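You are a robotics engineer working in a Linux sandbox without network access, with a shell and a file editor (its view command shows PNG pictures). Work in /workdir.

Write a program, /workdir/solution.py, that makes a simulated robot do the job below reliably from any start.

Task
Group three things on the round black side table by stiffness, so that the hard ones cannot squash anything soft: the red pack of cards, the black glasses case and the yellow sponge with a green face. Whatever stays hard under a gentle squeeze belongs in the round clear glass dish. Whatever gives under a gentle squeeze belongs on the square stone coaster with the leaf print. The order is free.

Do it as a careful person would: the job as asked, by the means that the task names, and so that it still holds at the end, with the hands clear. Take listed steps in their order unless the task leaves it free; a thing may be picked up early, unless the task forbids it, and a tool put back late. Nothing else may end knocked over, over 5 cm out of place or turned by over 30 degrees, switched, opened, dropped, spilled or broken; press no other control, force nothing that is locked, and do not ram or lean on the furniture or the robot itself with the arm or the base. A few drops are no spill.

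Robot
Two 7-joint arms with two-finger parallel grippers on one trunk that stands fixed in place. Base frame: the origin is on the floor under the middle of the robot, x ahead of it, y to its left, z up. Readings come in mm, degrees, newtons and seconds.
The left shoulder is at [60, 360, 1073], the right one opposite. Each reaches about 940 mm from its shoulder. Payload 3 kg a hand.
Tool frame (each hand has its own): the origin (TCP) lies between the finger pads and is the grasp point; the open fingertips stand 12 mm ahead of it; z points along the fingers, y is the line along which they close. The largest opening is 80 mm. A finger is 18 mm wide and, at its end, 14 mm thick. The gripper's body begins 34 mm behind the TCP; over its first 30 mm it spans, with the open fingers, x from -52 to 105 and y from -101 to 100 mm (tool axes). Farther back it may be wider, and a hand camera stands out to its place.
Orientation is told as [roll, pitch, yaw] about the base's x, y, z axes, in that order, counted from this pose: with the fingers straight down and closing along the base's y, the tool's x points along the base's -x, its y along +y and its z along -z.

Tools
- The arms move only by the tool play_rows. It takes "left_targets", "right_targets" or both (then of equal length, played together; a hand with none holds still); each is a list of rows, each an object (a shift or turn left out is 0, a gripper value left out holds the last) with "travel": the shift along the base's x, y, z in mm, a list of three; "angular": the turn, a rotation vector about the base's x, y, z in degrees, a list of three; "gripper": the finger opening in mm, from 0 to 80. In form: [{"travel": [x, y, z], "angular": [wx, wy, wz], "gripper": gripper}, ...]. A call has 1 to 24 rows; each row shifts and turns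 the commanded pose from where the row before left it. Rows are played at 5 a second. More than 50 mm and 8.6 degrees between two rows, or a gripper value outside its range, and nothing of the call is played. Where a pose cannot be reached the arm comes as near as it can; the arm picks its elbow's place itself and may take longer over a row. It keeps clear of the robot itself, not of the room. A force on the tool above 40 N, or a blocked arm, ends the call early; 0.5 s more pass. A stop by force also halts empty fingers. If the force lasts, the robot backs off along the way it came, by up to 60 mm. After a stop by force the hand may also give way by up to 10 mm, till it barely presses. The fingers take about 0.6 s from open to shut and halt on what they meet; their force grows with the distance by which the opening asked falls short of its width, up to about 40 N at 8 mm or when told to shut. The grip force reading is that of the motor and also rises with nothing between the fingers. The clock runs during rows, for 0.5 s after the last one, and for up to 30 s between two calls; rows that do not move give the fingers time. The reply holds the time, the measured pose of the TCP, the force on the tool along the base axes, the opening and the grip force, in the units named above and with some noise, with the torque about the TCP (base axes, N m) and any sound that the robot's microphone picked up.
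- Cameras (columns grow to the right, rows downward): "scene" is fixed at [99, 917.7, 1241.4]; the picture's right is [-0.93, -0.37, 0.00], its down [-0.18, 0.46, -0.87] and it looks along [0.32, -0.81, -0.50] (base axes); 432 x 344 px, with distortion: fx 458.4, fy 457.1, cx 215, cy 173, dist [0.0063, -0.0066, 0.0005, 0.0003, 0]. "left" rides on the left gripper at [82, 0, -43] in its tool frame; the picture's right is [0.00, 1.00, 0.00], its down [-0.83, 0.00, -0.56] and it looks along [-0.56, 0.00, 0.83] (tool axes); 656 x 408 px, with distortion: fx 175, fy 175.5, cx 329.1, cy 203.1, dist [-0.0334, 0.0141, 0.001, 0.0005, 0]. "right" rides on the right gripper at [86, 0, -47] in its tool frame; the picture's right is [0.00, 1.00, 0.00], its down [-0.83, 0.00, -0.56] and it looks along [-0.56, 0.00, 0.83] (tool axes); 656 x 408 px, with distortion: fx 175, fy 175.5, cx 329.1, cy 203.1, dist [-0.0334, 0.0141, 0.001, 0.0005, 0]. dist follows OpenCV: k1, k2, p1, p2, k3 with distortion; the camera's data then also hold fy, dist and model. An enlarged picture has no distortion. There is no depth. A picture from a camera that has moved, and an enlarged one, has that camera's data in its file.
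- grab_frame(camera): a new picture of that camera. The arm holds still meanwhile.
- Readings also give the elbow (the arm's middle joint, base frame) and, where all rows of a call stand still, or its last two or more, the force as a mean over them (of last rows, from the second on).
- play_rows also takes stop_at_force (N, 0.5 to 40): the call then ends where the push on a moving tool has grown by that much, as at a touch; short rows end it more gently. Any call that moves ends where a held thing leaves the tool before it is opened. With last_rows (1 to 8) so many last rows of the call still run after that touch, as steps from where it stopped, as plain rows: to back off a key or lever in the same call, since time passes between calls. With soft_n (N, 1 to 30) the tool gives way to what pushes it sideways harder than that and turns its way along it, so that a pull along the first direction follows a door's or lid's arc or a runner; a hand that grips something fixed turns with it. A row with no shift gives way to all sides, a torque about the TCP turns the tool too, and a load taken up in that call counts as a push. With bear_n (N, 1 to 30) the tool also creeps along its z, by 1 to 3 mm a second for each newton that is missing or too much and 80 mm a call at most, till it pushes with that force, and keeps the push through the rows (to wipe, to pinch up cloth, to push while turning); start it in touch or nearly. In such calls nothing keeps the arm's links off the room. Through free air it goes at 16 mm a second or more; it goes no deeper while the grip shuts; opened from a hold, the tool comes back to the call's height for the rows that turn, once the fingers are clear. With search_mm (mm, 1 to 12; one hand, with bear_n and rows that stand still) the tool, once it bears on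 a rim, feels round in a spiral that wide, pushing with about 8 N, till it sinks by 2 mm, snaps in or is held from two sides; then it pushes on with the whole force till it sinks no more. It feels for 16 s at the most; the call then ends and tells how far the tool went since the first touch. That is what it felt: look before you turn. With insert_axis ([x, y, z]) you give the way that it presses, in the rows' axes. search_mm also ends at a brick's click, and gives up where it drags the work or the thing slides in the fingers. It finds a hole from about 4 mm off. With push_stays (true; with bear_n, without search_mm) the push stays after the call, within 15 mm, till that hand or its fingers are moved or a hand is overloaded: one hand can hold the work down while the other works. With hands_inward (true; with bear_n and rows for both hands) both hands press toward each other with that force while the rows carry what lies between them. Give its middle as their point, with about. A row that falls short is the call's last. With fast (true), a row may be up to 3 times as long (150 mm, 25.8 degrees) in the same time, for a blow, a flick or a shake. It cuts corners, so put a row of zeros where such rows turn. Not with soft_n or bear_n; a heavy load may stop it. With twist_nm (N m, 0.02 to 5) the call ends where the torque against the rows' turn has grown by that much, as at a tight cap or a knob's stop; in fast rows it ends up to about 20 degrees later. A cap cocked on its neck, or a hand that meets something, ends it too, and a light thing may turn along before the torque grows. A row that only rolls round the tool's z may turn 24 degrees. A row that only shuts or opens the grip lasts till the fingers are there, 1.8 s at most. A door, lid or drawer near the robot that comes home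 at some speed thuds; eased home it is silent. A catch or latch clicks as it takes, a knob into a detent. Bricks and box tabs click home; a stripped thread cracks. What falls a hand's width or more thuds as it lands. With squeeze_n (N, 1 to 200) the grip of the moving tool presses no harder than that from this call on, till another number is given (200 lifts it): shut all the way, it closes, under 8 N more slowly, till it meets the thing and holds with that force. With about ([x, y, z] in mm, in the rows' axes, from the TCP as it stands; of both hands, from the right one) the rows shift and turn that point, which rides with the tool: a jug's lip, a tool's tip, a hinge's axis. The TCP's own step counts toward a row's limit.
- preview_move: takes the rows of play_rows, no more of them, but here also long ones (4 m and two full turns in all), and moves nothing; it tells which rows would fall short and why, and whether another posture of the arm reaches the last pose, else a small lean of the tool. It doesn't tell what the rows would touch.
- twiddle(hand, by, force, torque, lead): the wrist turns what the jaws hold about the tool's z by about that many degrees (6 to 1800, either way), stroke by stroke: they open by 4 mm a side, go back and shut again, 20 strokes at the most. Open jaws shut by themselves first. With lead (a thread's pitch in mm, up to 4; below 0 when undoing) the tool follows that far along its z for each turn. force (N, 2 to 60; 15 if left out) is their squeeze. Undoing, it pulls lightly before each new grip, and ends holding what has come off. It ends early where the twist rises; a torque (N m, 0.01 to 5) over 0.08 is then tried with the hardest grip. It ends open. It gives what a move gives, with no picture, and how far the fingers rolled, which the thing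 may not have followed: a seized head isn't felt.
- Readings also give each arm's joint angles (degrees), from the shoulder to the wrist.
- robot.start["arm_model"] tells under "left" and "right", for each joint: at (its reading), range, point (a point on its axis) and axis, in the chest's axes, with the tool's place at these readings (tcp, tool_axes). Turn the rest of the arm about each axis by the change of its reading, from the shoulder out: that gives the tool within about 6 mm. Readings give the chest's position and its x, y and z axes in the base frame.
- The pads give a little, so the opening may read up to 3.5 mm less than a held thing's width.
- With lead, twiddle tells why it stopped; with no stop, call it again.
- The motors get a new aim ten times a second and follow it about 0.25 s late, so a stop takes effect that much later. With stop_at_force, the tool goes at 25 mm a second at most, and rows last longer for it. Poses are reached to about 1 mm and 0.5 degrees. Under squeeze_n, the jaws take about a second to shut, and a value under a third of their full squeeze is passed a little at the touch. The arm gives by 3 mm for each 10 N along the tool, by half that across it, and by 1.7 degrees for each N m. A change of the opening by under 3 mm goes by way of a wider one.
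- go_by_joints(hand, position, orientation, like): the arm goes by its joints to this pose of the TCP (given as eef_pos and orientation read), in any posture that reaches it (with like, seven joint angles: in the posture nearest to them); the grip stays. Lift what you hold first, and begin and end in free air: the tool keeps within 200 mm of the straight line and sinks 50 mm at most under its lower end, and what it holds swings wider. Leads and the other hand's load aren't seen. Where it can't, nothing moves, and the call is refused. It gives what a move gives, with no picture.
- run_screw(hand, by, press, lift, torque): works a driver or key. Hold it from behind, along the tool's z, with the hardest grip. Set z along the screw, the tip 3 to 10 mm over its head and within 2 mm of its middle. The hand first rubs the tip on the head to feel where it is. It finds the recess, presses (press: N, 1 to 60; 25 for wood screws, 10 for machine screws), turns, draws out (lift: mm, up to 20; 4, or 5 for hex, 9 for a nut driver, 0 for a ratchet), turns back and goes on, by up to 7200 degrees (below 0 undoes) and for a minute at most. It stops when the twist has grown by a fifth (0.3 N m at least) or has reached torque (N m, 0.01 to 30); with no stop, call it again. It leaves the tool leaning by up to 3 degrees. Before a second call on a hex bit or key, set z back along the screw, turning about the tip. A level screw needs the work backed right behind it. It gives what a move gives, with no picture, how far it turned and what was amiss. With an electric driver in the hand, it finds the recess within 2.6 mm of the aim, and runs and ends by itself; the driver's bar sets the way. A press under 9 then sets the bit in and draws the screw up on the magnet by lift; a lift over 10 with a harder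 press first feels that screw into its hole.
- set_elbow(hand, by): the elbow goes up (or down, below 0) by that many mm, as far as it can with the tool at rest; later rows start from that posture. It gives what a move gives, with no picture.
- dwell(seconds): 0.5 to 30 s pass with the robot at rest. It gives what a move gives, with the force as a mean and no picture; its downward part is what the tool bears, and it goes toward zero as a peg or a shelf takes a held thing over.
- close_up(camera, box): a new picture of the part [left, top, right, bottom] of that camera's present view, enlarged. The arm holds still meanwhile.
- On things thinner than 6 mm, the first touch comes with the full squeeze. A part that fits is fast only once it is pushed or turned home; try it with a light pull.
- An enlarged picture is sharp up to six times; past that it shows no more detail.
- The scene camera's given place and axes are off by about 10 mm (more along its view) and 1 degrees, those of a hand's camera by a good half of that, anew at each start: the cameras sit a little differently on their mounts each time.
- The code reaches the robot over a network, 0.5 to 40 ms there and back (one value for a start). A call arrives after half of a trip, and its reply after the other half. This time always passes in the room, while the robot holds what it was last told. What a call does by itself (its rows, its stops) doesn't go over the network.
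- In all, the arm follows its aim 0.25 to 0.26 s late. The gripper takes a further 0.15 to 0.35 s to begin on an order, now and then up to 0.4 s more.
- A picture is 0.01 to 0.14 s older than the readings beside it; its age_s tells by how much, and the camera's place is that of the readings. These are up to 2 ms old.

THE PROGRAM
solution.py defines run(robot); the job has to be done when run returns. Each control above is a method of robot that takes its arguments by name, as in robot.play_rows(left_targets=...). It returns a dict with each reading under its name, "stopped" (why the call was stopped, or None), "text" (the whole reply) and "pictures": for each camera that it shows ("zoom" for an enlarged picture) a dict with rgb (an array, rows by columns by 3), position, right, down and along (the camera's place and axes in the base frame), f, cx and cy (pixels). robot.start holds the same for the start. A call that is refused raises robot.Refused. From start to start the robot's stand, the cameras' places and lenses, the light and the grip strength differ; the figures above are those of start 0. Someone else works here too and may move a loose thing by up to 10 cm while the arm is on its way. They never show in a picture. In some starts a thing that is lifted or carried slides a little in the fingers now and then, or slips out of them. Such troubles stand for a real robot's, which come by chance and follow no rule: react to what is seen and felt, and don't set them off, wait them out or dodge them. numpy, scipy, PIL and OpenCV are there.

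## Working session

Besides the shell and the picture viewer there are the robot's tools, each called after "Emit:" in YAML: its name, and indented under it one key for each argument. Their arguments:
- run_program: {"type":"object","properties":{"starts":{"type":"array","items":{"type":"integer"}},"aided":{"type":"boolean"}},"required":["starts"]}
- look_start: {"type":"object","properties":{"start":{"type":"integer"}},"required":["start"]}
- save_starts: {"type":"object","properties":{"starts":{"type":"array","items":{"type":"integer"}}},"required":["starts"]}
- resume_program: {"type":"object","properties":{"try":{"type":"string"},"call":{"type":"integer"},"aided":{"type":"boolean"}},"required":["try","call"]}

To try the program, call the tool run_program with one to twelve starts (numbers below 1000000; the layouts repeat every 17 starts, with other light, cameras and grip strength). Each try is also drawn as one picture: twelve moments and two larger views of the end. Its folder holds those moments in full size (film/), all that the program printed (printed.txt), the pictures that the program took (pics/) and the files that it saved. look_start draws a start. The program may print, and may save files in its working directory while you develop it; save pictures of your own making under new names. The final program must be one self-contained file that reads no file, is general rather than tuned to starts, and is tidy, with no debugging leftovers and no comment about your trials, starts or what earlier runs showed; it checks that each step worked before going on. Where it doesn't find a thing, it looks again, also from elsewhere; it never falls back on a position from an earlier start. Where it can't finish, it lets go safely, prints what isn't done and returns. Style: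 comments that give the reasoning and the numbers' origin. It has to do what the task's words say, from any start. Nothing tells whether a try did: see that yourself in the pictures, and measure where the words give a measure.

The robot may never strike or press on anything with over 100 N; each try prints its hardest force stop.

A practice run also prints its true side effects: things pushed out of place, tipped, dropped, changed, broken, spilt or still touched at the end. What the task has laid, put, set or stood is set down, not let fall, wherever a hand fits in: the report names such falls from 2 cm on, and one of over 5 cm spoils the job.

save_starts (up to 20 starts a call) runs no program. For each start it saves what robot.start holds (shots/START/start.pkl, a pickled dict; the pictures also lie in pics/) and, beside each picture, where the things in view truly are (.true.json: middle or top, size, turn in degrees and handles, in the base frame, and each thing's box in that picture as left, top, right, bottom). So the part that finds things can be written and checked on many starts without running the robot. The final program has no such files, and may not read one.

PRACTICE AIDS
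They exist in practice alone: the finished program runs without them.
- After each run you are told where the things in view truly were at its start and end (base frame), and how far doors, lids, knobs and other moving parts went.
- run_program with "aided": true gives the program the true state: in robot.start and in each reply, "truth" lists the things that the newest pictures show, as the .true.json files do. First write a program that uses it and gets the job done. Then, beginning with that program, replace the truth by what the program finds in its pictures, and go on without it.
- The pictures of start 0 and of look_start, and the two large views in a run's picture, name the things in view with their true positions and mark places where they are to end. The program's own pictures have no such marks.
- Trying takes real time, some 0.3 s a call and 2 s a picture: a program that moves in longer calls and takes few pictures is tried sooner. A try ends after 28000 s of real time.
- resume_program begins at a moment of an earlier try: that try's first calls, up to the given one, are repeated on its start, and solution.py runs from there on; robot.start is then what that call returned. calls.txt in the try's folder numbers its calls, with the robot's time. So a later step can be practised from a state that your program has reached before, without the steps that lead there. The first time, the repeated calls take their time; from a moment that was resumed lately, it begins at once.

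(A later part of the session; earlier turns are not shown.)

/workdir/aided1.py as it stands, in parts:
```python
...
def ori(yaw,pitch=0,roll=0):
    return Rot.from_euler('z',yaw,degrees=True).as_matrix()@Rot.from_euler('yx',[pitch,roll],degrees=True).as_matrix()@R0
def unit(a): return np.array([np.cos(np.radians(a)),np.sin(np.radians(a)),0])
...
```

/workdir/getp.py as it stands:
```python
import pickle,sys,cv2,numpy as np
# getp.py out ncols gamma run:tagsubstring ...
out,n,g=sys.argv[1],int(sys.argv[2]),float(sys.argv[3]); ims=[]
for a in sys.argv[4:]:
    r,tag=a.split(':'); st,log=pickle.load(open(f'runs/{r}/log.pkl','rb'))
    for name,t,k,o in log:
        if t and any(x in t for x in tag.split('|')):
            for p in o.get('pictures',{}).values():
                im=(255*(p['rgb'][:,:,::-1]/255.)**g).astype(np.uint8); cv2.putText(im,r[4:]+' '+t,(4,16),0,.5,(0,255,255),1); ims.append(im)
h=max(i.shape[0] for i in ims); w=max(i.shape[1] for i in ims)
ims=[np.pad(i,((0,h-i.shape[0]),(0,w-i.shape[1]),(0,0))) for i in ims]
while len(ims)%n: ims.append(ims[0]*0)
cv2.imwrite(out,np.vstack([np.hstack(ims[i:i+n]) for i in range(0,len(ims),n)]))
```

View /workdir/v/a.png

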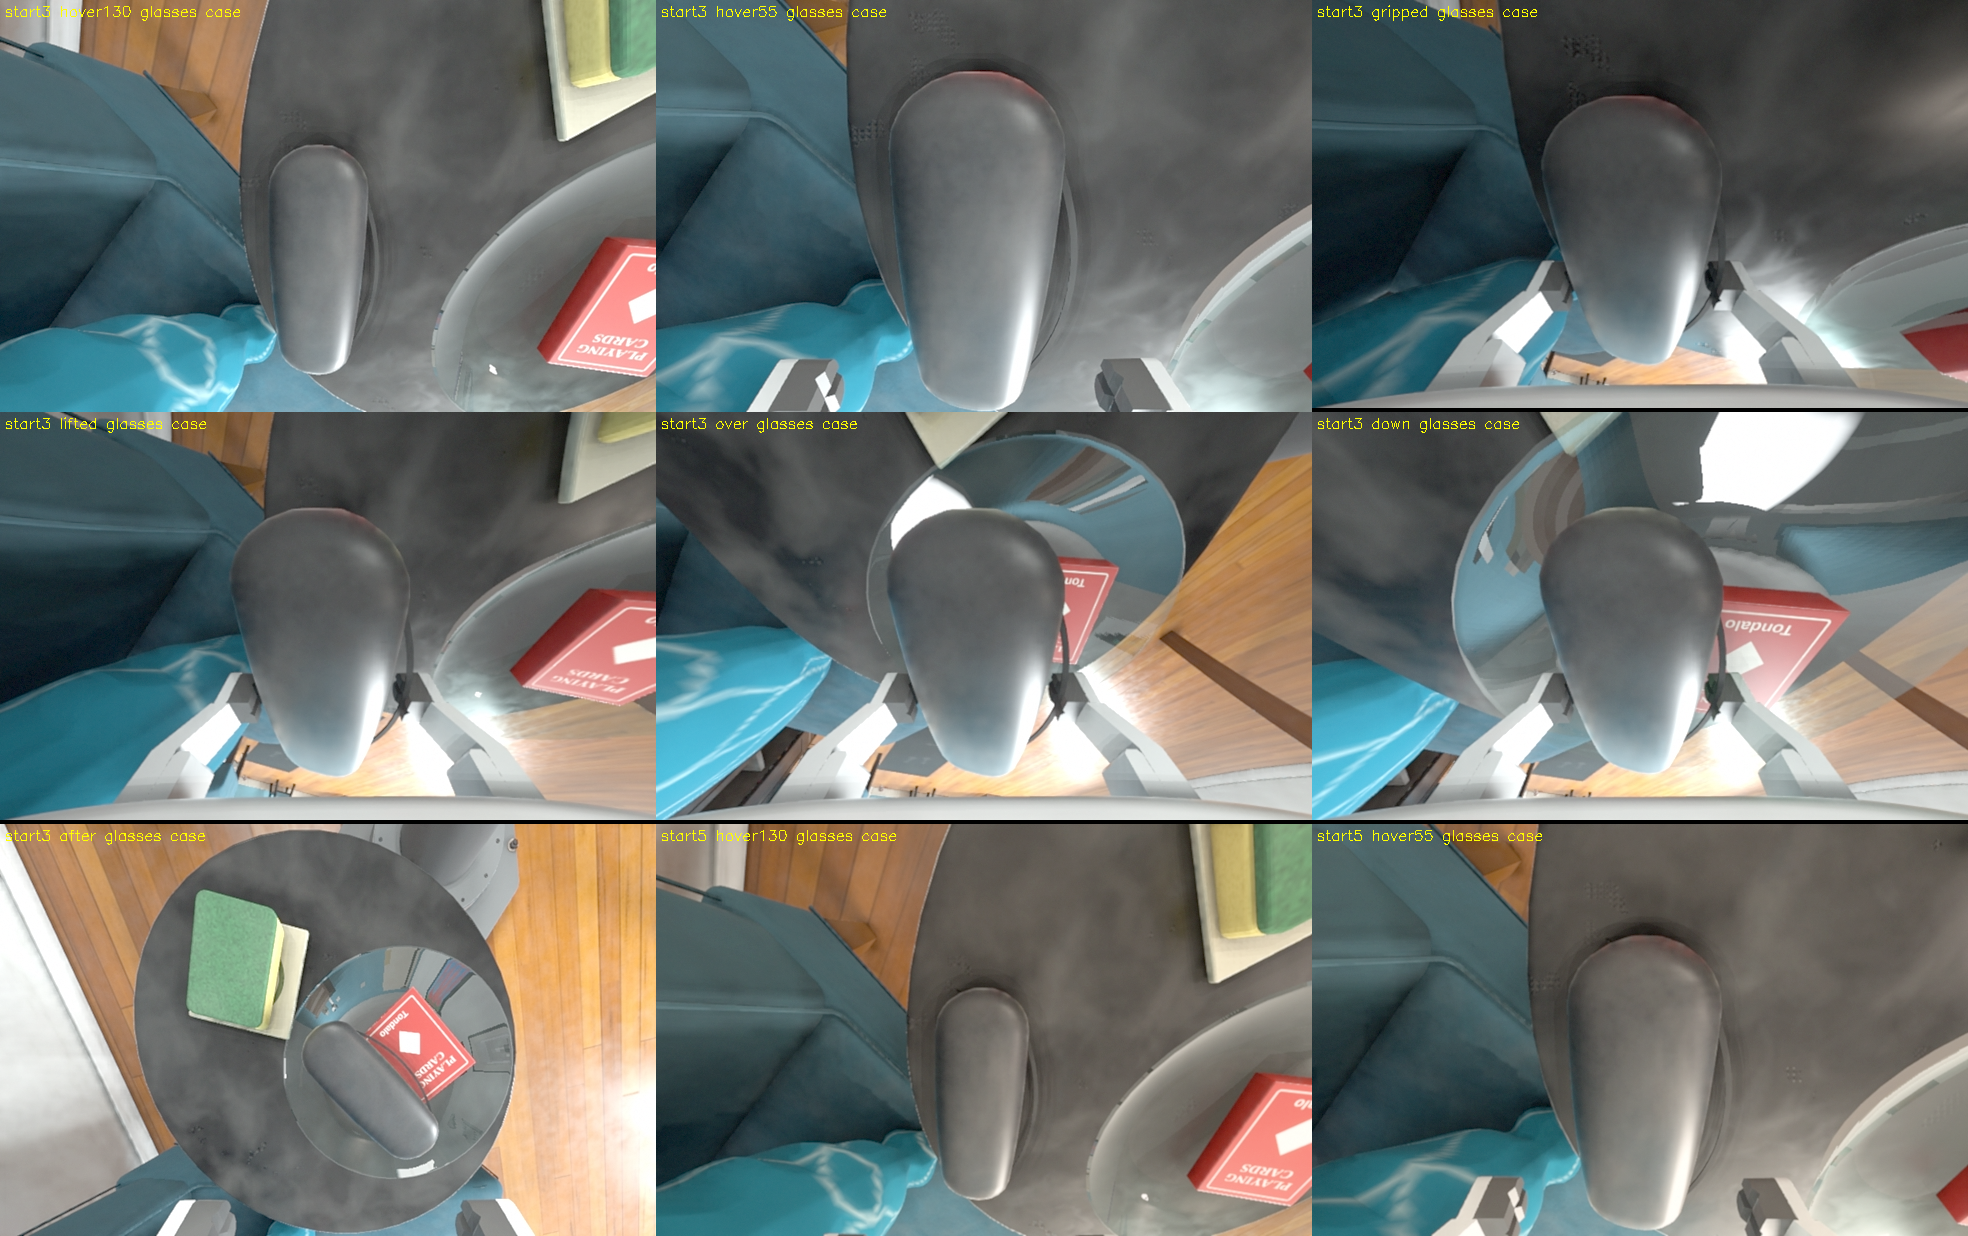

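```bash
cd /workdir
cat > an1.py <<'E'
import pickle,glob,numpy as np
from scipy.spatial.transform import Rotation as Rot
R0=np.diag([-1.,1,-1])
rows=[];cam=[]
for r in sorted(glob.glob('runs/005_*')):
    st,log=pickle.load(open(r+'/log.pkl','rb')); last=st; prev={}
    for name,t,k,o in log:
        if name=='play_rows':
            h='left' if 'left_targets' in k else 'right'; R=k[h+'_targets']
            d=sum(np.array(x.get('travel',[0,0,0.])) for x in R); w=sum(np.array(x.get('angular',[0,0,0.])) for x in R)
            e=np.array(o[h+'_eef_pos'])-last[h+'_eef_pos']-d
            if not o['stopped']: rows.append((np.linalg.norm(d),np.linalg.norm(w),'stop_at_force' in k,*e,*prev.get(h,[np.nan]*3)))
            prev[h]=e if not o['stopped'] and np.linalg.norm(d)>0 else prev.get(h,[np.nan]*3) if not o['stopped'] else [np.nan]*3
            last=o
        elif o.get('pictures') and k['camera']!='scene':
            h=k['camera'];p=list(o['pictures'].values())[0]
            Rt=Rot.from_euler('xyz',last[h+'_orientation'],degrees=True).as_matrix()@R0
            cam.append((r,h,Rt.T@(p['position']-last[h+'_eef_pos']),p['position']-last[h+'_eef_pos']-Rt@[85.5,0,-47.6],p['age_s']))
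a=np.array(rows,float)
for n,m in [('still',a[:,0]==0),('guard',a[:,2]==1),('short',(a[:,0]>0)&(a[:,0]<90)&(a[:,2]==0)),('long',a[:,0]>=90)]:
    b=a[m]; ok=~np.isnan(b[:,6]); print(n,len(b),b[:,3:6].mean(0).round(2),b[:,3:6].std(0).round(2),[round(np.corrcoef(b[ok,3+i],b[ok,6+i])[0,1],2) for i in range(3)])
for r in sorted(set(c[0] for c in cam)):
    for h in ('left','right'):
        v=np.array([c[2] for c in cam if c[:2]==(r,h)]); w=np.array([c[3] for c in cam if c[:2]==(r,h)]); print(r,h,v.mean(0).round(1),v.std(0).round(2),w.mean(0).round(1),w.std(0).round(2))
E
python3 an1.py; grep -h "truth" runs/005_*/printed.txt | grep -E "coaster|dish"
```

```text
still 65 [-0.05 -0.02 -0.01] [0.23 0.22 0.18] [np.float64(-0.04), np.float64(0.1), np.float64(0.25)]
guard 18 [ 0.15  0.26 -0.3 ] [1.23 0.65 1.11] [np.float64(-0.65), np.float64(-0.11), np.float64(-0.68)]
short 90 [-0.05 -0.14 -0.19] [1.1  1.12 1.17] [np.float64(-0.36), np.float64(-0.48), np.float64(-0.43)]
long 93 [-0.03  0.12  0.38] [1.23 1.22 1.32] [np.float64(-0.22), np.float64(-0.48), np.float64(-0.35)]
runs/005_start0 left [ 82.9   1.  -42.6] [0.37 0.86 0.21] [-0.4  1.9 -5.2] [0.63 1.36 0.32]
runs/005_start0 right [ 85.6  -0.  -47.9] [0.45 0.42 0.27] [0.1 0.1 0.3] [0.3  0.45 0.33]
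runs/005_start1 left [ 85.   -0.1 -47.5] [0.44 0.61 0.19] [ 0.6  0.6 -0.1] [0.18 0.26 0.13]
runs/005_start1 right [ 86.3  -0.6 -48.1] [0.4  0.3  0.19] [-0.2 -1.1  0.5] [0.14 0.21 0.18]
runs/005_start3 left [ 85.1   0.1 -47.5] [0.4  0.43 0.19] [ 0.2  0.6 -0.1] [0.18 0.21 0.17]
runs/005_start3 right [ 86.3  -0.6 -47.8] [0.39 0.25 0.24] [-0.1 -1.   0.3] [0.16 0.32 0.22]
runs/005_start5 left [ 86.6  -0.1 -47.4] [0.61 0.5  0.27] [-0.7 -1.2 -0.1] [0.16 0.28 0.14]
runs/005_start5 right [ 85.5   0.8 -48.1] [0.5  0.21 0.25] [-0.5  0.8  0.6] [0.24 0.2  0.23]
runs/005_start6 left [ 85.2   0.2 -47.5] [0.4  0.31 0.24] [ 0.1  0.6 -0.1] [0.15 0.19 0.16]
runs/005_start6 right [ 85.9  -0.6 -47.9] [0.35 0.2  0.19] [ 0.1 -0.8  0.3] [0.17 0.19 0.18]
runs/005_start7 left [ 86.8   0.1 -47.3] [0.6  0.73 0.32] [-1.  -1.3 -0.1] [0.15 0.23 0.13]
runs/005_start7 right [ 85.3   0.8 -48.3] [0.5  0.28 0.21] [-0.3  0.9  0.7] [0.17 0.2  0.13]
     truth play_rows glass dish [471.0, 94.0, 557.0] -> [467.0, 95.0, 557.0] -159.0 0
```

```bash
cd /workdir
cat > ba0.py <<'E'
import pickle,glob,numpy as np,cv2,time,sys,itertools
from scipy.spatial.transform import Rotation as Rot
from scipy.optimize import least_squares
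class View:
    def __init__(s,p,cam):
        s.cam=cam; s.rgb=p['rgb']; s.p0=np.array(p['position']); s.A0=Rot.from_matrix(np.array([p['right'],p['down'],p['along']]).T).as_matrix()
        s.K=np.array([[p['f'],0,p['cx']],[0,p.get('fy',p['f']),p['cy']],[0,0,1]]); s.set(np.zeros(6))
    def set(s,c): s.p=s.p0+s.A0@c[:3]; s.A=s.A0@Rot.from_rotvec(c[3:6],degrees=True).as_matrix()
    def rays(s,uv):
        d=np.c_[uv,np.ones(len(uv))]@np.linalg.inv(s.K).T@s.A.T; return d/np.linalg.norm(d,axis=1,keepdims=True)
    def proj(s,P):
        q=(P-s.p)@s.A@s.K.T; return q[...,:2]/q[...,2:]
def meet(a,ua,b,ub):
    da,db=a.rays(ua),b.rays(ub); n=np.cross(da,db); s2=(n*n).sum(1)+1e-12; w=b.p-a.p
    ta=(np.cross(w,db)*n).sum(1)/s2; tb=(np.cross(w,da)*n).sum(1)/s2
    return (a.p+ta[:,None]*da+b.p+tb[:,None]*db)/2,(n@w)/np.sqrt(s2)/np.maximum(np.abs(ta+tb),100),np.minimum(ta,tb)
def calib(V):
    sift=cv2.SIFT_create(1200,contrastThreshold=0.02,enable_precise_upscale=True); F=[]
    for v in V:
        g=cv2.cvtColor(v.rgb,cv2.COLOR_RGB2GRAY); g=(255*(g/255.)**.6).astype(np.uint8)
        k,d=sift.detectAndCompute(g,None); F.append((np.array([x.pt for x in k]),d))
    M=[]
    for i,j in itertools.combinations(range(len(V)),2):
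        m=[a for a,b in cv2.BFMatcher().knnMatch(F[i][1],F[j][1],k=2) if a.distance<.75*b.distance]
        ua=F[i][0][[a.queryIdx for a in m]]; ub=F[j][0][[a.trainIdx for a in m]]
        P,e,t=meet(V[i],ua,V[j],ub); ok=(abs(e)<.04)&(t>100)&(P[:,2]>-300)
        M.append((V[i],ua[ok],V[j],ub[ok]))
    def res(x):
        for v in V: v.set(x[:6] if v.cam=='left' else x[6:])
        return np.concatenate([meet(*m)[1]*1000 for m in M]+[x/np.tile([5,5,5,.6,.6,.6],2)*.5])
    x=np.zeros(12)
    for sc in (8,2,.7): o=least_squares(res,x,loss='cauchy',f_scale=sc); x=o.x
    r=res(x); print(' n',[len(m[1]) for m in M],'med',np.median(abs(r)).round(2),x.round(1))
    return x,M
if __name__=='__main__':
  for r in sorted(glob.glob('runs/005_*')):
    st,log=pickle.load(open(r+'/log.pkl','rb')); t0=time.time()
    V=[View(o['pictures']['zoom'],k['camera']) for n,t,k,o in log if t=='survey']
    x,M=calib(V); T={t['name']:t for t in st['truth']}
    P=np.vstack([meet(*m)[0][abs(meet(*m)[1])<.001] for m in M])
    s=''
    for n,rad in [('stone coaster',40),('pack of cards',30),('sponge',25)]:
        m=np.linalg.norm(P[:,:2]-T[n]['centre'][:2],axis=1)<rad; s+=f' {n} {m.sum()} {np.median(P[m,2]):.1f}'
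    print(r,s,'floor',np.median(P[abs(P[:,2])<60,2]).round(1),round(time.time()-t0,1))
    pickle.dump(x,open(r+'/cal.pkl','wb'))
    ims=[]
    for v in V:
        c=np.array(T['glass dish']['centre'])+[29,-58,0]; X,Y=np.meshgrid(np.arange(-220,220),np.arange(-220,220),indexing='ij')
        uv=v.proj(np.dstack([X+c[0],Y+c[1],0*X+555.])).astype(np.float32); ims.append(cv2.remap(v.rgb,uv,None,cv2.INTER_LINEAR))
    cv2.imwrite(r+'/ortho.png',np.hstack(ims)[:,:,::-1])
E
python3 ba0.py; python3 - <<'E'
import cv2,glob,numpy as np
a=np.vstack([cv2.imread(f) for f in sorted(glob.glob('/workdir/runs/005_*/ortho.png'))][:5])
cv2.imwrite('/workdir/v/a.png',cv2.resize((255*(a/255.)**.6).astype(np.uint8),None,fx=.72,fy=.72,interpolation=cv2.INTER_AREA))
E
```

```text
 n [65, 60, 142, 42, 50, 72, 30, 10, 37, 49, 42, 112, 53, 49, 38] med 0.89 [ -1.4  -0.9 -26.5  -0.1   0.8  -1.6  -5.2  -0.8  -2.3  -1.6   0.8  -0.6]
runs/005_start0  stone coaster 106 533.9 pack of cards 86 544.2 sponge 0 nan floor 44.4 1.3
 n [67, 66, 158, 44, 56, 69, 60, 9, 44, 70, 52, 134, 64, 78, 54] med 0.66 [ 1.7  3.7 -1.5 -0.7 -0.9  0.4 -0.  -2.3 10.7  0.8 -0.7  0.3]
runs/005_start1  stone coaster 113 542.0 pack of cards 158 551.6 sponge 0 nan floor -31.1 1.4
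 n [54, 65, 189, 42, 49, 62, 54, 55, 46, 59, 57, 174, 41, 48, 40] med 0.63 [ 0.1  2.8  4.4  0.4  0.3 -0.1  2.3  7.8  3.3 -0.1 -0.5  0. ]
runs/005_start3  stone coaster 132 541.9 pack of cards 117 550.3 sponge 5 574.4 floor 1.3 44.0
 n [55, 79, 233, 53, 70, 58, 70, 0, 53, 73, 57, 234, 85, 93, 55] med 0.94 [ -8.5  -0.8 -11.5  -0.    0.7  -1.9  -5.8  -7.5  -8.    0.1   0.6  -1.6]
runs/005_start5  stone coaster 76 542.2 pack of cards 117 556.0 sponge 2 562.0 floor 6.0 1.6
 n [74, 79, 167, 34, 44, 71, 44, 10, 35, 57, 45, 121, 53, 61, 49] med 0.68 [  0.6  -0.5 -10.1  -0.3  -0.3   0.7   2.9  -0.9  -0.6  -0.3   0.2   1. ]
runs/005_start6  stone coaster 156 538.9 pack of cards 110 548.1 sponge 2 570.1 floor -22.5 0.9
 n [42, 45, 165, 41, 54, 55, 44, 75, 47, 51, 58, 144, 45, 59, 52] med 0.76 [ 0.6 -5.8  1.2  0.8 -0.4  0.7 -0.7 -2.4  1.   0.2 -0.1  0.7]
runs/005_start7  stone coaster 115 541.4 pack of cards 108 549.9 sponge 4 588.9 floor 29.6 13.9
numpy/_core/fromnumeric.py:3860: RuntimeWarning: Mean of empty slice.
  return _methods._mean(a, axis=axis, dtype=dtype,
numpy/_core/_methods.py:144: RuntimeWarning: invalid value encountered in scalar divide
  ret = ret.dtype.type(ret / rcount)
```

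View /workdir/v/a.png

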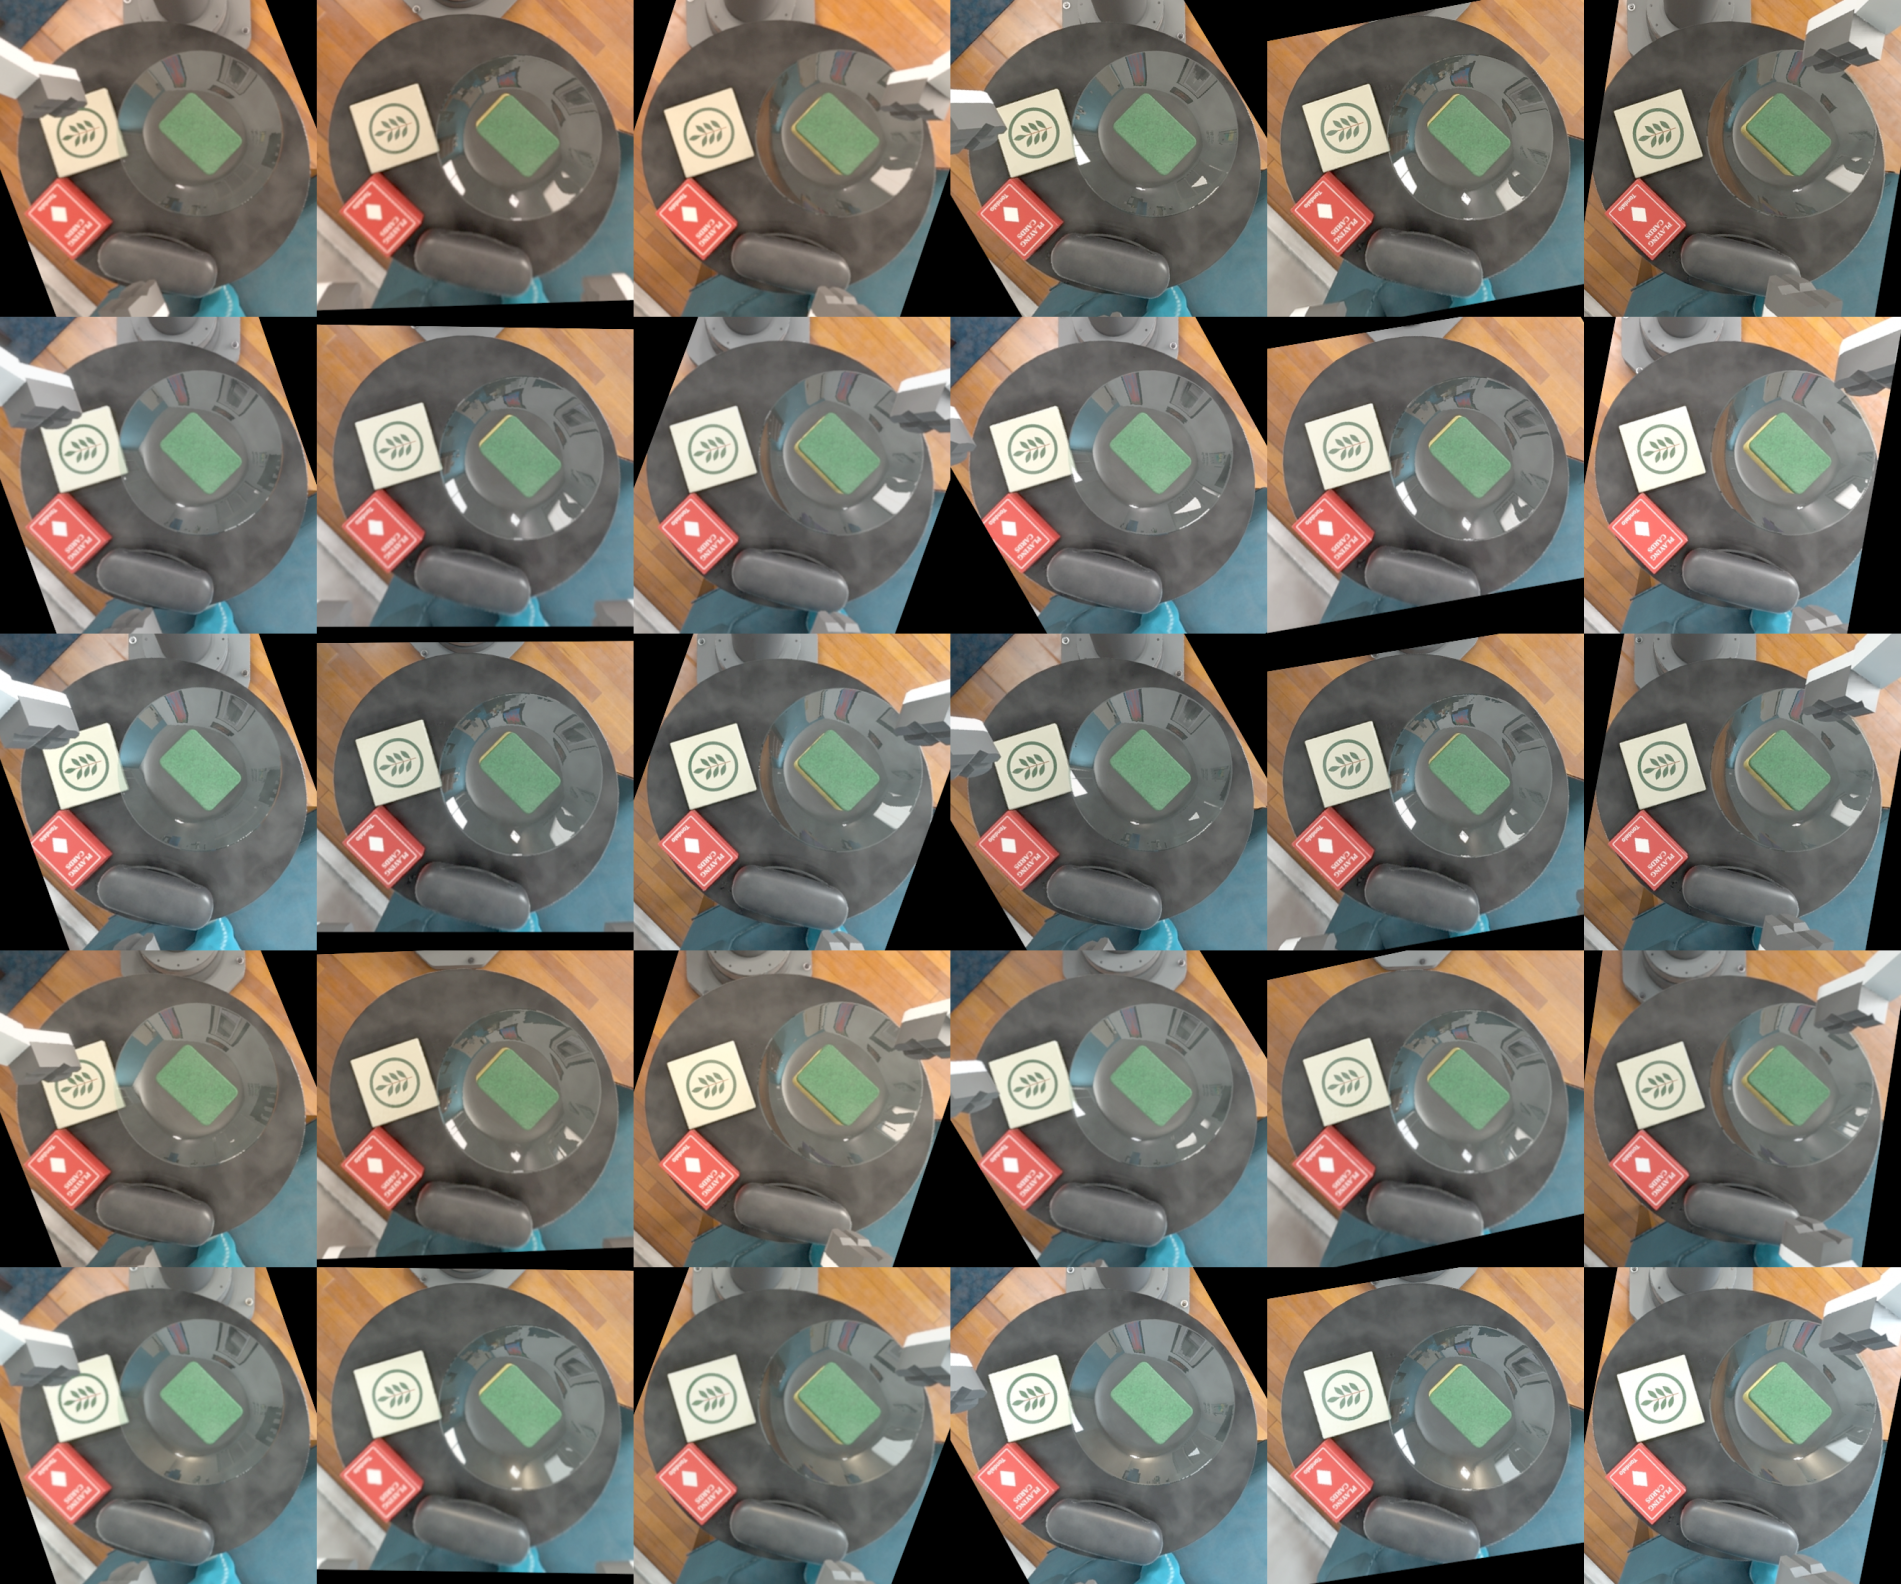

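```bash
cd /workdir; export OMP_NUM_THREADS=1; cat > ba1.py <<'E'
from ba0 import *
from scipy.sparse.csgraph import connected_components
from scipy.sparse import coo_matrix
def tri(V,uv,w):
    d=np.stack([v.rays(uv[:,i]) for i,v in enumerate(V)],1); c=np.array([v.p for v in V])
    Q=(np.eye(3)-d[...,None]*d[...,None,:])*w[...,None,None]
    P=np.linalg.solve(Q.sum(1)+1e-9*np.eye(3),(Q@c[...,None]).sum(1))[...,0]
    return P,np.stack([v.proj(P)-uv[:,i] for i,v in enumerate(V)],1)
def tracks(V):
    sift=cv2.SIFT_create(1500,contrastThreshold=0.02,enable_precise_upscale=True); F=[]
    for v in V:
        g=cv2.cvtColor(v.rgb,cv2.COLOR_RGB2GRAY); g=(255*(g/255.)**.6).astype(np.uint8)
        k,d=sift.detectAndCompute(g,None); F.append((np.array([x.pt for x in k]),d))
    off=np.cumsum([0]+[len(f[0]) for f in F]); E=[]
    for i,j in itertools.combinations(range(len(V)),2):
        m=np.array([(a.queryIdx,a.trainIdx) for a,b in cv2.BFMatcher().knnMatch(F[i][1],F[j][1],k=2) if a.distance<.75*b.distance])
        P,e,t=meet(V[i],F[i][0][m[:,0]],V[j],F[j][0][m[:,1]]); ok=(abs(e)<.04)&(t>100)&(P[:,2]>-300)
        E.append(m[ok]+[off[i],off[j]])
    E=np.vstack(E); n,lab=connected_components(coo_matrix((np.ones(len(E)),E.T),shape=(off[-1],)*2),directed=False)
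    uv=np.zeros((n,len(V),2)); w=np.zeros((n,len(V)))
    for i in range(len(V)):
        l=lab[off[i]:off[i+1]]; uv[l,i]=F[i][0]; np.add.at(w[:,i],l,1)
    w=(w==1)*1.; ok=w.sum(1)>=2
    return uv[ok],w[ok]
SIG=np.tile([3,3,5,.5,.5,.5],2)
def solve(V,uv,seen,sched=(6,4,2,1,.7,.5,.5,.5,.5)):
    def res(x,w):
        for v in V: v.set(x[:6] if v.cam=='left' else x[6:])
        return tri(V,uv,w)
    x=np.zeros(12); w=seen.copy()
    for sc in sched:
        P,r=res(x,w); k=seen/(1+(r**2).sum(2)/sc**2)**2
        w=(k+1e-6*seen)*np.stack([(v.K[0,0]/np.linalg.norm(P-v.p,axis=1))**2 for v in V],1)
        P,r=res(x,w); s=np.sqrt(k)[...,None]/.3
        J=np.stack([((res(x+1e-3*e,w)[1]-r)*s).ravel()*1e3 for e in np.eye(12)],1)
        H=J.T@J+np.diag(SIG**-2.); x=x-np.linalg.solve(H,J.T@(r*s).ravel()+x/SIG**2)
    P,r=res(x,w); e=np.linalg.norm(r,axis=2)
    return x,P,e,np.linalg.inv(H)
if __name__=='__main__':
  np.set_printoptions(linewidth=200,suppress=True)
  for r in sorted(glob.glob('runs/005_*')):
   for tags in (['survey'],['survey','hover130 sponge','after sponge','hover130 glasses case','after glasses case']):
    st,log=pickle.load(open(r+'/log.pkl','rb')); t0=time.time()
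    V=[View(o['pictures']['zoom'],k['camera']) for n,t,k,o in log if t in tags]
    uv,seen=tracks(V); x,P,e,C=solve(V,uv,seen); T={t['name']:t for t in st['truth']}
    good=((e<.7)*seen).sum(1)>=np.maximum(2,seen.sum(1)-1); P=P[good]
    s=''
    for n,rad in [('stone coaster',40),('pack of cards',30)]:
        m=np.linalg.norm(P[:,:2]-T[n]['centre'][:2],axis=1)<rad; s+=f' {n} {m.sum()} {np.median(P[m,2]):.1f}'
    print(r[5:],len(uv),good.sum(),np.median(e[seen>0]).round(2),s,'floor',np.median(P[abs(P[:,2])<60,2]).round(1),round(time.time()-t0,1),x.round(1))
   print('    sd',np.sqrt(np.diag(C)).round(2))
   pickle.dump(x,open(r+'/cal.pkl','wb'))
E
python3 ba1.py
```

```text
005_start0 342 172 0.19  stone coaster 23 530.8 pack of cards 21 541.0 floor 36.9 0.4 [ -0.5  -1.7 -28.6  -0.1   0.7  -1.7  -3.9   1.5  -5.1  -1.1   0.6  -1. ]
005_start0 500 211 0.22  stone coaster 23 538.4 pack of cards 25 553.6 floor 8.3 0.7 [  2.6   2.  -18.1  -0.1   0.3  -0.2  -2.4   5.3   5.   -1.2   0.3   0.4]
    sd [0.13 0.18 0.24 0.02 0.02 0.04 0.13 0.16 0.22 0.02 0.02 0.04]
005_start1 374 209 0.2  stone coaster 17 536.5 pack of cards 27 546.3 floor -25.8 0.5 [ 1.8  2.9 -6.3 -0.6 -0.9  0.8  0.8 -5.3  5.   0.7 -0.7  0.7]
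005_start1 738 364 0.25  stone coaster 11 543.3 pack of cards 25 553.3 floor 17.7 1.0 [ 1.2  3.8 -1.  -0.7 -0.8  0.5 -0.3 -3.3 10.7  0.6 -0.7  0.3]
    sd [0.08 0.14 0.16 0.02 0.01 0.02 0.09 0.11 0.16 0.01 0.01 0.02]
005_start3 448 267 0.15  stone coaster 29 538.5 pack of cards 28 547.0 floor -2.3 0.5 [ 1.   1.7 -1.6  0.4  0.2  0.4  4.   5.5 -3.  -0.2 -0.7  0.5]
005_start3 600 267 0.21  stone coaster 21 539.4 pack of cards 24 546.4 floor 20.2 0.8 [-0.5  1.1  3.3  0.2  0.4  0.2  2.1  5.8  1.9 -0.3 -0.4  0.3]
    sd [0.1  0.16 0.25 0.02 0.01 0.03 0.11 0.19 0.25 0.02 0.02 0.03]
005_start5 522 217 0.26  stone coaster 8 555.7 pack of cards 19 569.6 floor 37.4 0.6 [-7.8 -0.7 -2.2 -0.7  0.7 -2.3 -7.8 -3.8  1.3 -0.2  0.8 -2.2]
005_start5 765 227 0.38  stone coaster 10 544.4 pack of cards 13 555.2 floor 6.5 0.9 [-4.9 -0.3 -8.   0.   0.4 -1.4 -5.7 -4.6 -5.9  0.4  0.6 -1.3]
    sd [0.1  0.16 0.24 0.02 0.01 0.04 0.09 0.14 0.24 0.02 0.01 0.04]
005_start6 395 230 0.17  stone coaster 28 537.4 pack of cards 35 546.2 floor 1.9 0.5 [  1.3  -0.6 -12.3  -0.3  -0.4   0.9   3.9  -1.1  -3.1  -0.1   0.1   1.2]
005_start6 798 400 0.25  stone coaster 39 545.2 pack of cards 17 552.0 floor 14.7 1.1 [ 0.3 -0.4 -5.8 -0.5 -0.2  0.4  2.   0.6  3.5 -0.3  0.2  0.6]
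    sd [0.11 0.19 0.19 0.03 0.02 0.03 0.09 0.12 0.17 0.01 0.01 0.02]
005_start7 400 205 0.15  stone coaster 24 560.9 pack of cards 23 570.1 floor 34.2 0.4 [-3.  -2.3 11.1  0.7  0.  -1.  -5.1  1.9 11.6 -0.1  0.3 -0.9]
005_start7 543 258 0.2  stone coaster 23 545.7 pack of cards 21 552.3 floor 26.6 0.7 [-0.2 -6.3  0.5  0.6 -0.3  0.5 -1.4 -2.6  0.3  0.  -0.   0.6]
    sd [0.11 0.17 0.21 0.02 0.02 0.03 0.12 0.15 0.2  0.02 0.02 0.03]
```

```bash
cd /workdir; export OMP_NUM_THREADS=1; cat > ba2.py <<'E'
from ba1 import *
def solve2(V,uv,seen,intr,pv,sched=(8,8,6,6,4,3,2,2,1,1,.7,.7,.5,.5,.5,.5)):
    K0=[v.K.copy() for v in V]; n=len(V)
    SIG=np.r_[np.tile([3,3,5,.5,.5,.5],2),np.tile([intr,intr],2),np.tile([pv]*3+[pv*.2]*3,n)]
    act=np.nonzero(SIG>0)[0]
    def res(x,w):
        for i,v in enumerate(V):
            h=v.cam=='right'; v.set(x[6*h:6*h+6]+x[16+6*i:22+6*i]); v.K=K0[i].copy(); v.K[0,0]*=1+x[12+2*h]/100; v.K[1,1]*=1+x[12+2*h]/100+x[13+2*h]/100
        return tri(V,uv,w)
    x=np.zeros(len(SIG)); w=seen.copy()
    for sc in sched:
        P,r=res(x,w); k=seen/(1+(r**2).sum(2)/sc**2)**2
        w=(k+1e-6*seen)*np.stack([(v.K[0,0]/np.linalg.norm(P-v.p,axis=1))**2 for v in V],1)
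        P,r=res(x,w); s=np.sqrt(k)[...,None]/.3
        J=np.stack([((res(x+1e-3*e,w)[1]-r)*s).ravel()*1e3 for e in np.eye(len(x))[act]],1)
        H=J.T@J+np.diag(SIG[act]**-2.); x[act]-=np.linalg.solve(H,J.T@(r*s).ravel()+x[act]/SIG[act]**2)
    P,r=res(x,w); e=np.linalg.norm(r,axis=2)
    for v,k in zip(V,K0): v.K=k
    return x,P,e
if __name__=='__main__':
  np.set_printoptions(linewidth=200,suppress=True)
  for r in sorted(glob.glob('runs/005_*'))[:4]:
    tags=['survey','hover130 sponge','hover130 glasses case','after sponge']
    st,log=pickle.load(open(r+'/log.pkl','rb')); t0=time.time()
    V=[View(o['pictures']['zoom'],k['camera']) for n,t,k,o in log if t in tags]
    uv,seen=tracks(V); T={t['name']:t for t in st['truth']}
    for intr,pv in [(0,0),(2,0),(0,1),(2,1)]:
        for v in V: v.set(np.zeros(6))
        x,P,e=solve2(V,uv,seen,intr,pv)
        good=((e<.7)*seen).sum(1)>=np.maximum(2,seen.sum(1)-1); P=P[good]
        s=''
        for n,rad in [('stone coaster',40),('pack of cards',30)]:
            m=np.linalg.norm(P[:,:2]-T[n]['centre'][:2],axis=1)<rad; s+=f' {m.sum()} {np.median(P[m,2]):.1f}'
        print(r[5:],intr,pv,len(uv),good.sum(),np.median(e[seen>0]).round(2),s,'floor',np.median(P[abs(P[:,2])<60,2]).round(1),x[:16].round(1))
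    print(x[16:].reshape(-1,6).round(2))
E
python3 ba2.py
```

```text
005_start0 0 0 438 177 0.22  18 540.7 23 553.2 floor 15.5 [  1.8   4.3 -18.5   0.2   0.5  -0.5  -3.4   6.9   5.6  -0.9   0.4   0.2   0.    0.    0.    0. ]
005_start0 2 0 438 206 0.19  20 544.1 22 553.5 floor 21.4 [  2.9   2.2 -26.4  -0.3   0.4  -0.7  -3.9   7.2   2.   -1.1   0.5   0.2   2.7   0.7   1.7   0.1]
005_start0 0 1 438 267 0.13  32 541.2 31 551.4 floor 32.2 [  2.7   2.  -15.7   0.    0.3  -0.4  -2.8   5.9   7.5  -1.    0.3   0.3   0.    0.    0.    0. ]
005_start0 2 1 438 268 0.13  32 540.8 30 551.4 floor 31.4 [  2.8   2.1 -16.   -0.    0.3  -0.3  -3.    5.9   7.7  -1.    0.3   0.4   0.8  -0.1   0.7  -0.1]
[[ 0.72  0.05 -0.62 -0.05  0.05  0.02]
 [ 0.7  -0.04 -0.51 -0.06  0.03  0.01]
 [-0.98  0.35  0.36 -0.07 -0.06 -0.04]
 [-1.07  0.92  0.46 -0.02 -0.    0.09]
 [ 0.33 -0.08 -0.23 -0.01 -0.03 -0.06]
 [ 0.35  0.46  1.27 -0.12  0.09  0.01]
 [-0.24 -0.67 -0.58  0.04  0.04  0.11]
 [ 0.29  0.02 -0.61 -0.06 -0.04 -0.09]
 [-0.13 -0.13  0.14  0.17  0.02 -0.05]]
005_start1 0 0 670 345 0.22  12 543.6 31 553.2 floor 18.9 [ 1.2  3.  -1.  -0.8 -0.8  0.5 -0.4 -3.2 11.2  0.6 -0.7  0.3  0.   0.   0.   0. ]
005_start1 2 0 670 339 0.22  12 544.0 34 553.6 floor 0.6 [ 0.8  3.4  2.  -0.8 -0.8  0.5 -0.2 -3.  11.9  0.7 -0.7  0.3 -0.8 -0.4 -0.5  0.3]
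005_start1 0 1 670 427 0.13  21 545.3 34 555.2 floor 7.8 [ 0.3  3.9 -2.8 -0.7 -0.7  0.1 -0.3 -3.3  8.3  0.5 -0.5  0.   0.   0.   0.   0. ]
005_start1 2 1 670 429 0.13  20 546.5 33 555.6 floor 17.8 [ 0.4  3.8 -3.7 -0.8 -0.7 -0.1 -0.4 -3.1  7.1  0.5 -0.5 -0.   0.4  0.2  0.6  0.1]
[[-0.35  0.62  0.5  -0.04 -0.1   0.14]
 [-0.65  0.38 -0.1  -0.05  0.01  0.13]
 [ 0.67 -0.13 -0.32  0.04 -0.1   0.17]
 [ 0.24 -0.75 -0.07  0.07 -0.12 -0.01]
 [-0.24  0.13 -0.22  0.06 -0.01 -0.06]
 [-1.06 -0.13  0.45 -0.03 -0.02  0.06]
 [ 0.07  0.2   1.23 -0.02  0.13  0.  ]
 [ 0.94  0.21 -1.11  0.01 -0.06 -0.  ]
 [ 0.22 -0.56 -0.11 -0.06  0.02 -0.23]
 [ 0.15  0.12 -0.11 -0.01  0.07 -0.23]]
005_start3 0 0 560 273 0.18  22 539.2 24 545.9 floor 1.8 [ 0.2  2.3  2.   0.4  0.3  0.2  2.9  6.4  0.7 -0.2 -0.6  0.3  0.   0.   0.   0. ]
005_start3 2 0 560 266 0.18  23 540.6 22 547.5 floor -17.8 [-0.8 -0.8  4.6 -0.1  0.5 -0.   2.4  3.6  2.9 -0.7 -0.5  0.1 -0.4  0.6 -0.4  0.8]
005_start3 0 1 560 349 0.14  35 541.4 33 550.8 floor 1.2 [-1.5  2.5  4.5  0.3  0.6 -0.   2.1  5.5  2.6 -0.4 -0.4  0.1  0.   0.   0.   0. ]
005_start3 2 1 560 352 0.13  35 541.6 34 550.9 floor -4.0 [-1.5  2.2  3.4  0.3  0.6 -0.1  2.2  5.6  1.9 -0.4 -0.4  0.   0.1  0.2  0.1  0.2]
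[[ 0.1   0.83  0.35 -0.03  0.02  0.06]
 [-0.91  0.29 -0.67 -0.06  0.01 -0.01]
 [ 0.54 -0.32  0.04  0.07 -0.06 -0.03]
 [-0.19 -0.47  0.15 -0.02  0.02  0.06]
 [-0.04 -0.68 -0.19 -0.01 -0.01  0.01]
 [-0.42  0.08  0.26  0.02 -0.04  0.01]
 [-0.51  0.65  0.48  0.26  0.18 -0.1 ]
 [ 1.41  1.03 -0.63 -0.31 -0.21  0.01]
 [ 0.11 -0.56  0.41  0.07  0.12 -0.03]]
005_start5 0 0 706 219 0.32  6 544.9 17 554.8 floor -33.3 [ -4.6   1.3 -10.9   0.3   0.3  -1.7  -5.7  -4.8  -8.5   0.4   0.6  -1.5   0.    0.    0.    0. ]
005_start5 2 0 706 272 0.26  9 547.5 28 557.5 floor 22.1 [ -4.3   0.5 -22.7   0.1   0.3  -0.9  -4.9  -4.7 -11.9   0.2   0.5  -0.6   3.3   1.4   1.6   0.2]
005_start5 0 1 706 400 0.13  23 543.7 40 553.7 floor -0.9 [-3.5 -0.8 -7.5  0.1  0.2 -0.1 -3.7 -4.2 -4.8  0.5  0.3  0.1  0.   0.   0.   0. ]
005_start5 2 1 706 401 0.13  22 544.3 40 553.8 floor 4.9 [-3.6 -0.9 -7.2  0.   0.2 -0.1 -3.7 -4.2 -4.6  0.5  0.3  0.1 -0.3  0.2 -0.3  0.1]
[[ 0.39 -0.82 -0.23  0.09  0.1   0.11]
 [ 0.17 -0.51  0.44 -0.05  0.02  0.1 ]
 [-0.42  1.01  0.27 -0.03 -0.03 -0.06]
 [-0.14  0.01  0.73  0.01 -0.11 -0.07]
 [-0.42 -0.11  0.04  0.04  0.07  0.01]
 [ 0.7  -0.08 -0.14 -0.2   0.18  0.1 ]
 [-0.11 -0.34 -0.83  0.23 -0.12  0.01]
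 [-0.44  0.05  0.02 -0.01  0.03 -0.03]
 [-0.55  0.21 -0.77  0.   -0.06 -0.18]]
```

```bash
cd /workdir
export OMP_NUM_THREADS=1; cat > cov.py <<'E'
import numpy as np
from scipy.spatial.transform import Rotation as Rot
from aided1 import ori,unit
A=np.array([[0,1,0],[-.827,0,-.562],[-.562,0,.827]]).T; m=np.array([85.5,0,-47.6])
pts=[np.array([-37+a,-111+b,10.]) for a in(-25,25) for b in(-25,25)]+[np.array([82+a,-131+b,19.]) for a in(-20,20) for b in(-20,20)]+[750*unit(a)+[0,0,-535] for a in range(60,300,30)]+[np.array([330,100,200.]),np.array([260,120,100.])]
def pose(az,tilt,yaw,dist,tg=(0,0,0)):
    T=Rot.from_rotvec(tilt*unit(az+90),degrees=True).as_matrix(); R=T@ori(yaw,18)
    return np.array(tg)+T@[0,0,dist],R
def cov(views):
    n=len(views); N=12+6*n+3*len(pts); H=np.zeros((N,N))
    sig=np.r_[np.tile([4,4,8,.6,.6,.6],2),np.tile([.8]*3+[.13]*3,n),np.full(3*len(pts),1e3)]; H+=np.diag(sig**-2.)
    for i,(h,*v) in enumerate(views):
        c,R=pose(*v); C=R@A
        for j,P in enumerate(pts):
            q=C.T@(P-c)
            if q[2]<0 or abs(q[0]/q[2])>1.3 or not -1.15<q[1]/q[2]<.35: continue
            D=250/q[2]*np.array([[1,0,-q[0]/q[2]],[0,1,-q[1]/q[2]]])/.2
            S=np.array([[0,-q[2],q[1]],[q[2],0,-q[0]],[-q[1],q[0],0]])*np.pi/180
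            J=np.zeros((2,N)); Jc=D@np.c_[-np.eye(3),S]; J[:,6*h:6*h+6]=Jc; J[:,12+6*i:18+6*i]=Jc; J[:,12+6*n+3*j:15+6*n+3*j]=D@C.T; H+=J.T@J
    Cv=np.linalg.inv(H); out=[]
    for h in (0,1):
        q=A.T@(np.array([0,0,60.])-m); S=np.array([[0,-q[2],q[1]],[q[2],0,-q[0]],[-q[1],q[0],0]])*np.pi/180
        G=A@np.c_[np.eye(3),-S]; out+=list(np.sqrt(np.diag(G@Cv[6*h:6*h+6,6*h:6*h+6]@G.T)))
    return np.round(out,2),np.sqrt(np.diag(Cv))[12+6*n:15+6*n].round(2)
lo=(10,-90,0)
S={'old':[(0,90,15,-70,340),(0,180,17,0,340),(0,-90,10,70,340),(1,90,10,-60,340),(1,180,17,10,340),(1,-90,15,80,340)],
 'b':[(0,90,20,-100,340),(0,180,22,-10,340),(0,-60,18,80,340),(1,90,20,-80,340),(1,180,22,10,340),(1,-90,20,100,340)],
 'c':[(0,180,22,-110,340),(0,90,22,-15,340),(0,180,22,80,340),(1,180,22,-80,340),(1,-90,22,15,340),(1,180,22,110,340)],
 'd':[(0,90,20,-100,340),(0,180,25,-10,340),(0,-90,20,80,340),(0,0,0,80,200,lo),(1,90,20,-80,340),(1,180,25,10,340),(1,-90,20,100,340),(1,0,0,100,200,lo)],
 'e':[(0,90,20,-100,340),(0,180,25,-10,340),(0,90,20,80,340),(0,-90,15,80,200,lo),(1,-90,20,-80,340),(1,180,25,10,340),(1,-90,20,100,340),(1,90,15,-80,200,lo)],
 'f':[(0,90,20,-100,200,lo),(0,180,25,-100,340),(0,90,20,-10,340),(0,180,20,80,340),(0,-90,15,80,200,lo),(1,90,15,-80,200,lo),(1,180,20,-80,340),(1,-90,20,10,340),(1,180,25,100,340),(1,-90,15,100,200,lo)],
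 'g':[(0,90,20,-100,340),(0,180,25,-10,340),(0,90,20,80,340),(0,-90,18,80,200,lo),(1,90,18,-80,200,lo),(1,180,25,10,340),(1,-90,20,100,340)],
 'h':[(0,90,18,-100,200,lo),(0,180,25,-10,340),(0,90,20,-10,340),(0,-90,18,80,200,lo),(1,90,18,-80,200,lo),(1,0,10,10,340),(1,-90,20,10,340),(1,-90,18,100,200,lo)],
}
for k,v in S.items(): print(k,len(v),*cov(v))
E
python3 cov.py
```

```text
old 6 [2.16 0.56 4.87 2.17 0.58 4.87] [1.81 3.08 4.77]
b 6 [2.51 0.81 4.89 2.65 0.62 4.88] [1.78 3.31 5.06]
c 6 [1.7  0.7  4.86 1.68 0.67 4.86] [1.18 2.24 1.84]
d 8 [0.67 0.51 2.04 0.68 0.48 2.05] [0.72 0.79 2.02]
e 8 [0.66 0.46 1.6  0.56 0.46 1.58] [0.51 0.62 1.07]
f 10 [0.53 0.41 1.35 0.52 0.42 1.35] [0.42 0.47 1.04]
g 7 [0.72 0.46 2.14 0.57 0.52 2.16] [0.56 0.66 1.54]
h 8 [0.58 0.47 1.62 0.57 0.48 1.6 ] [0.51 0.5  1.32]
```

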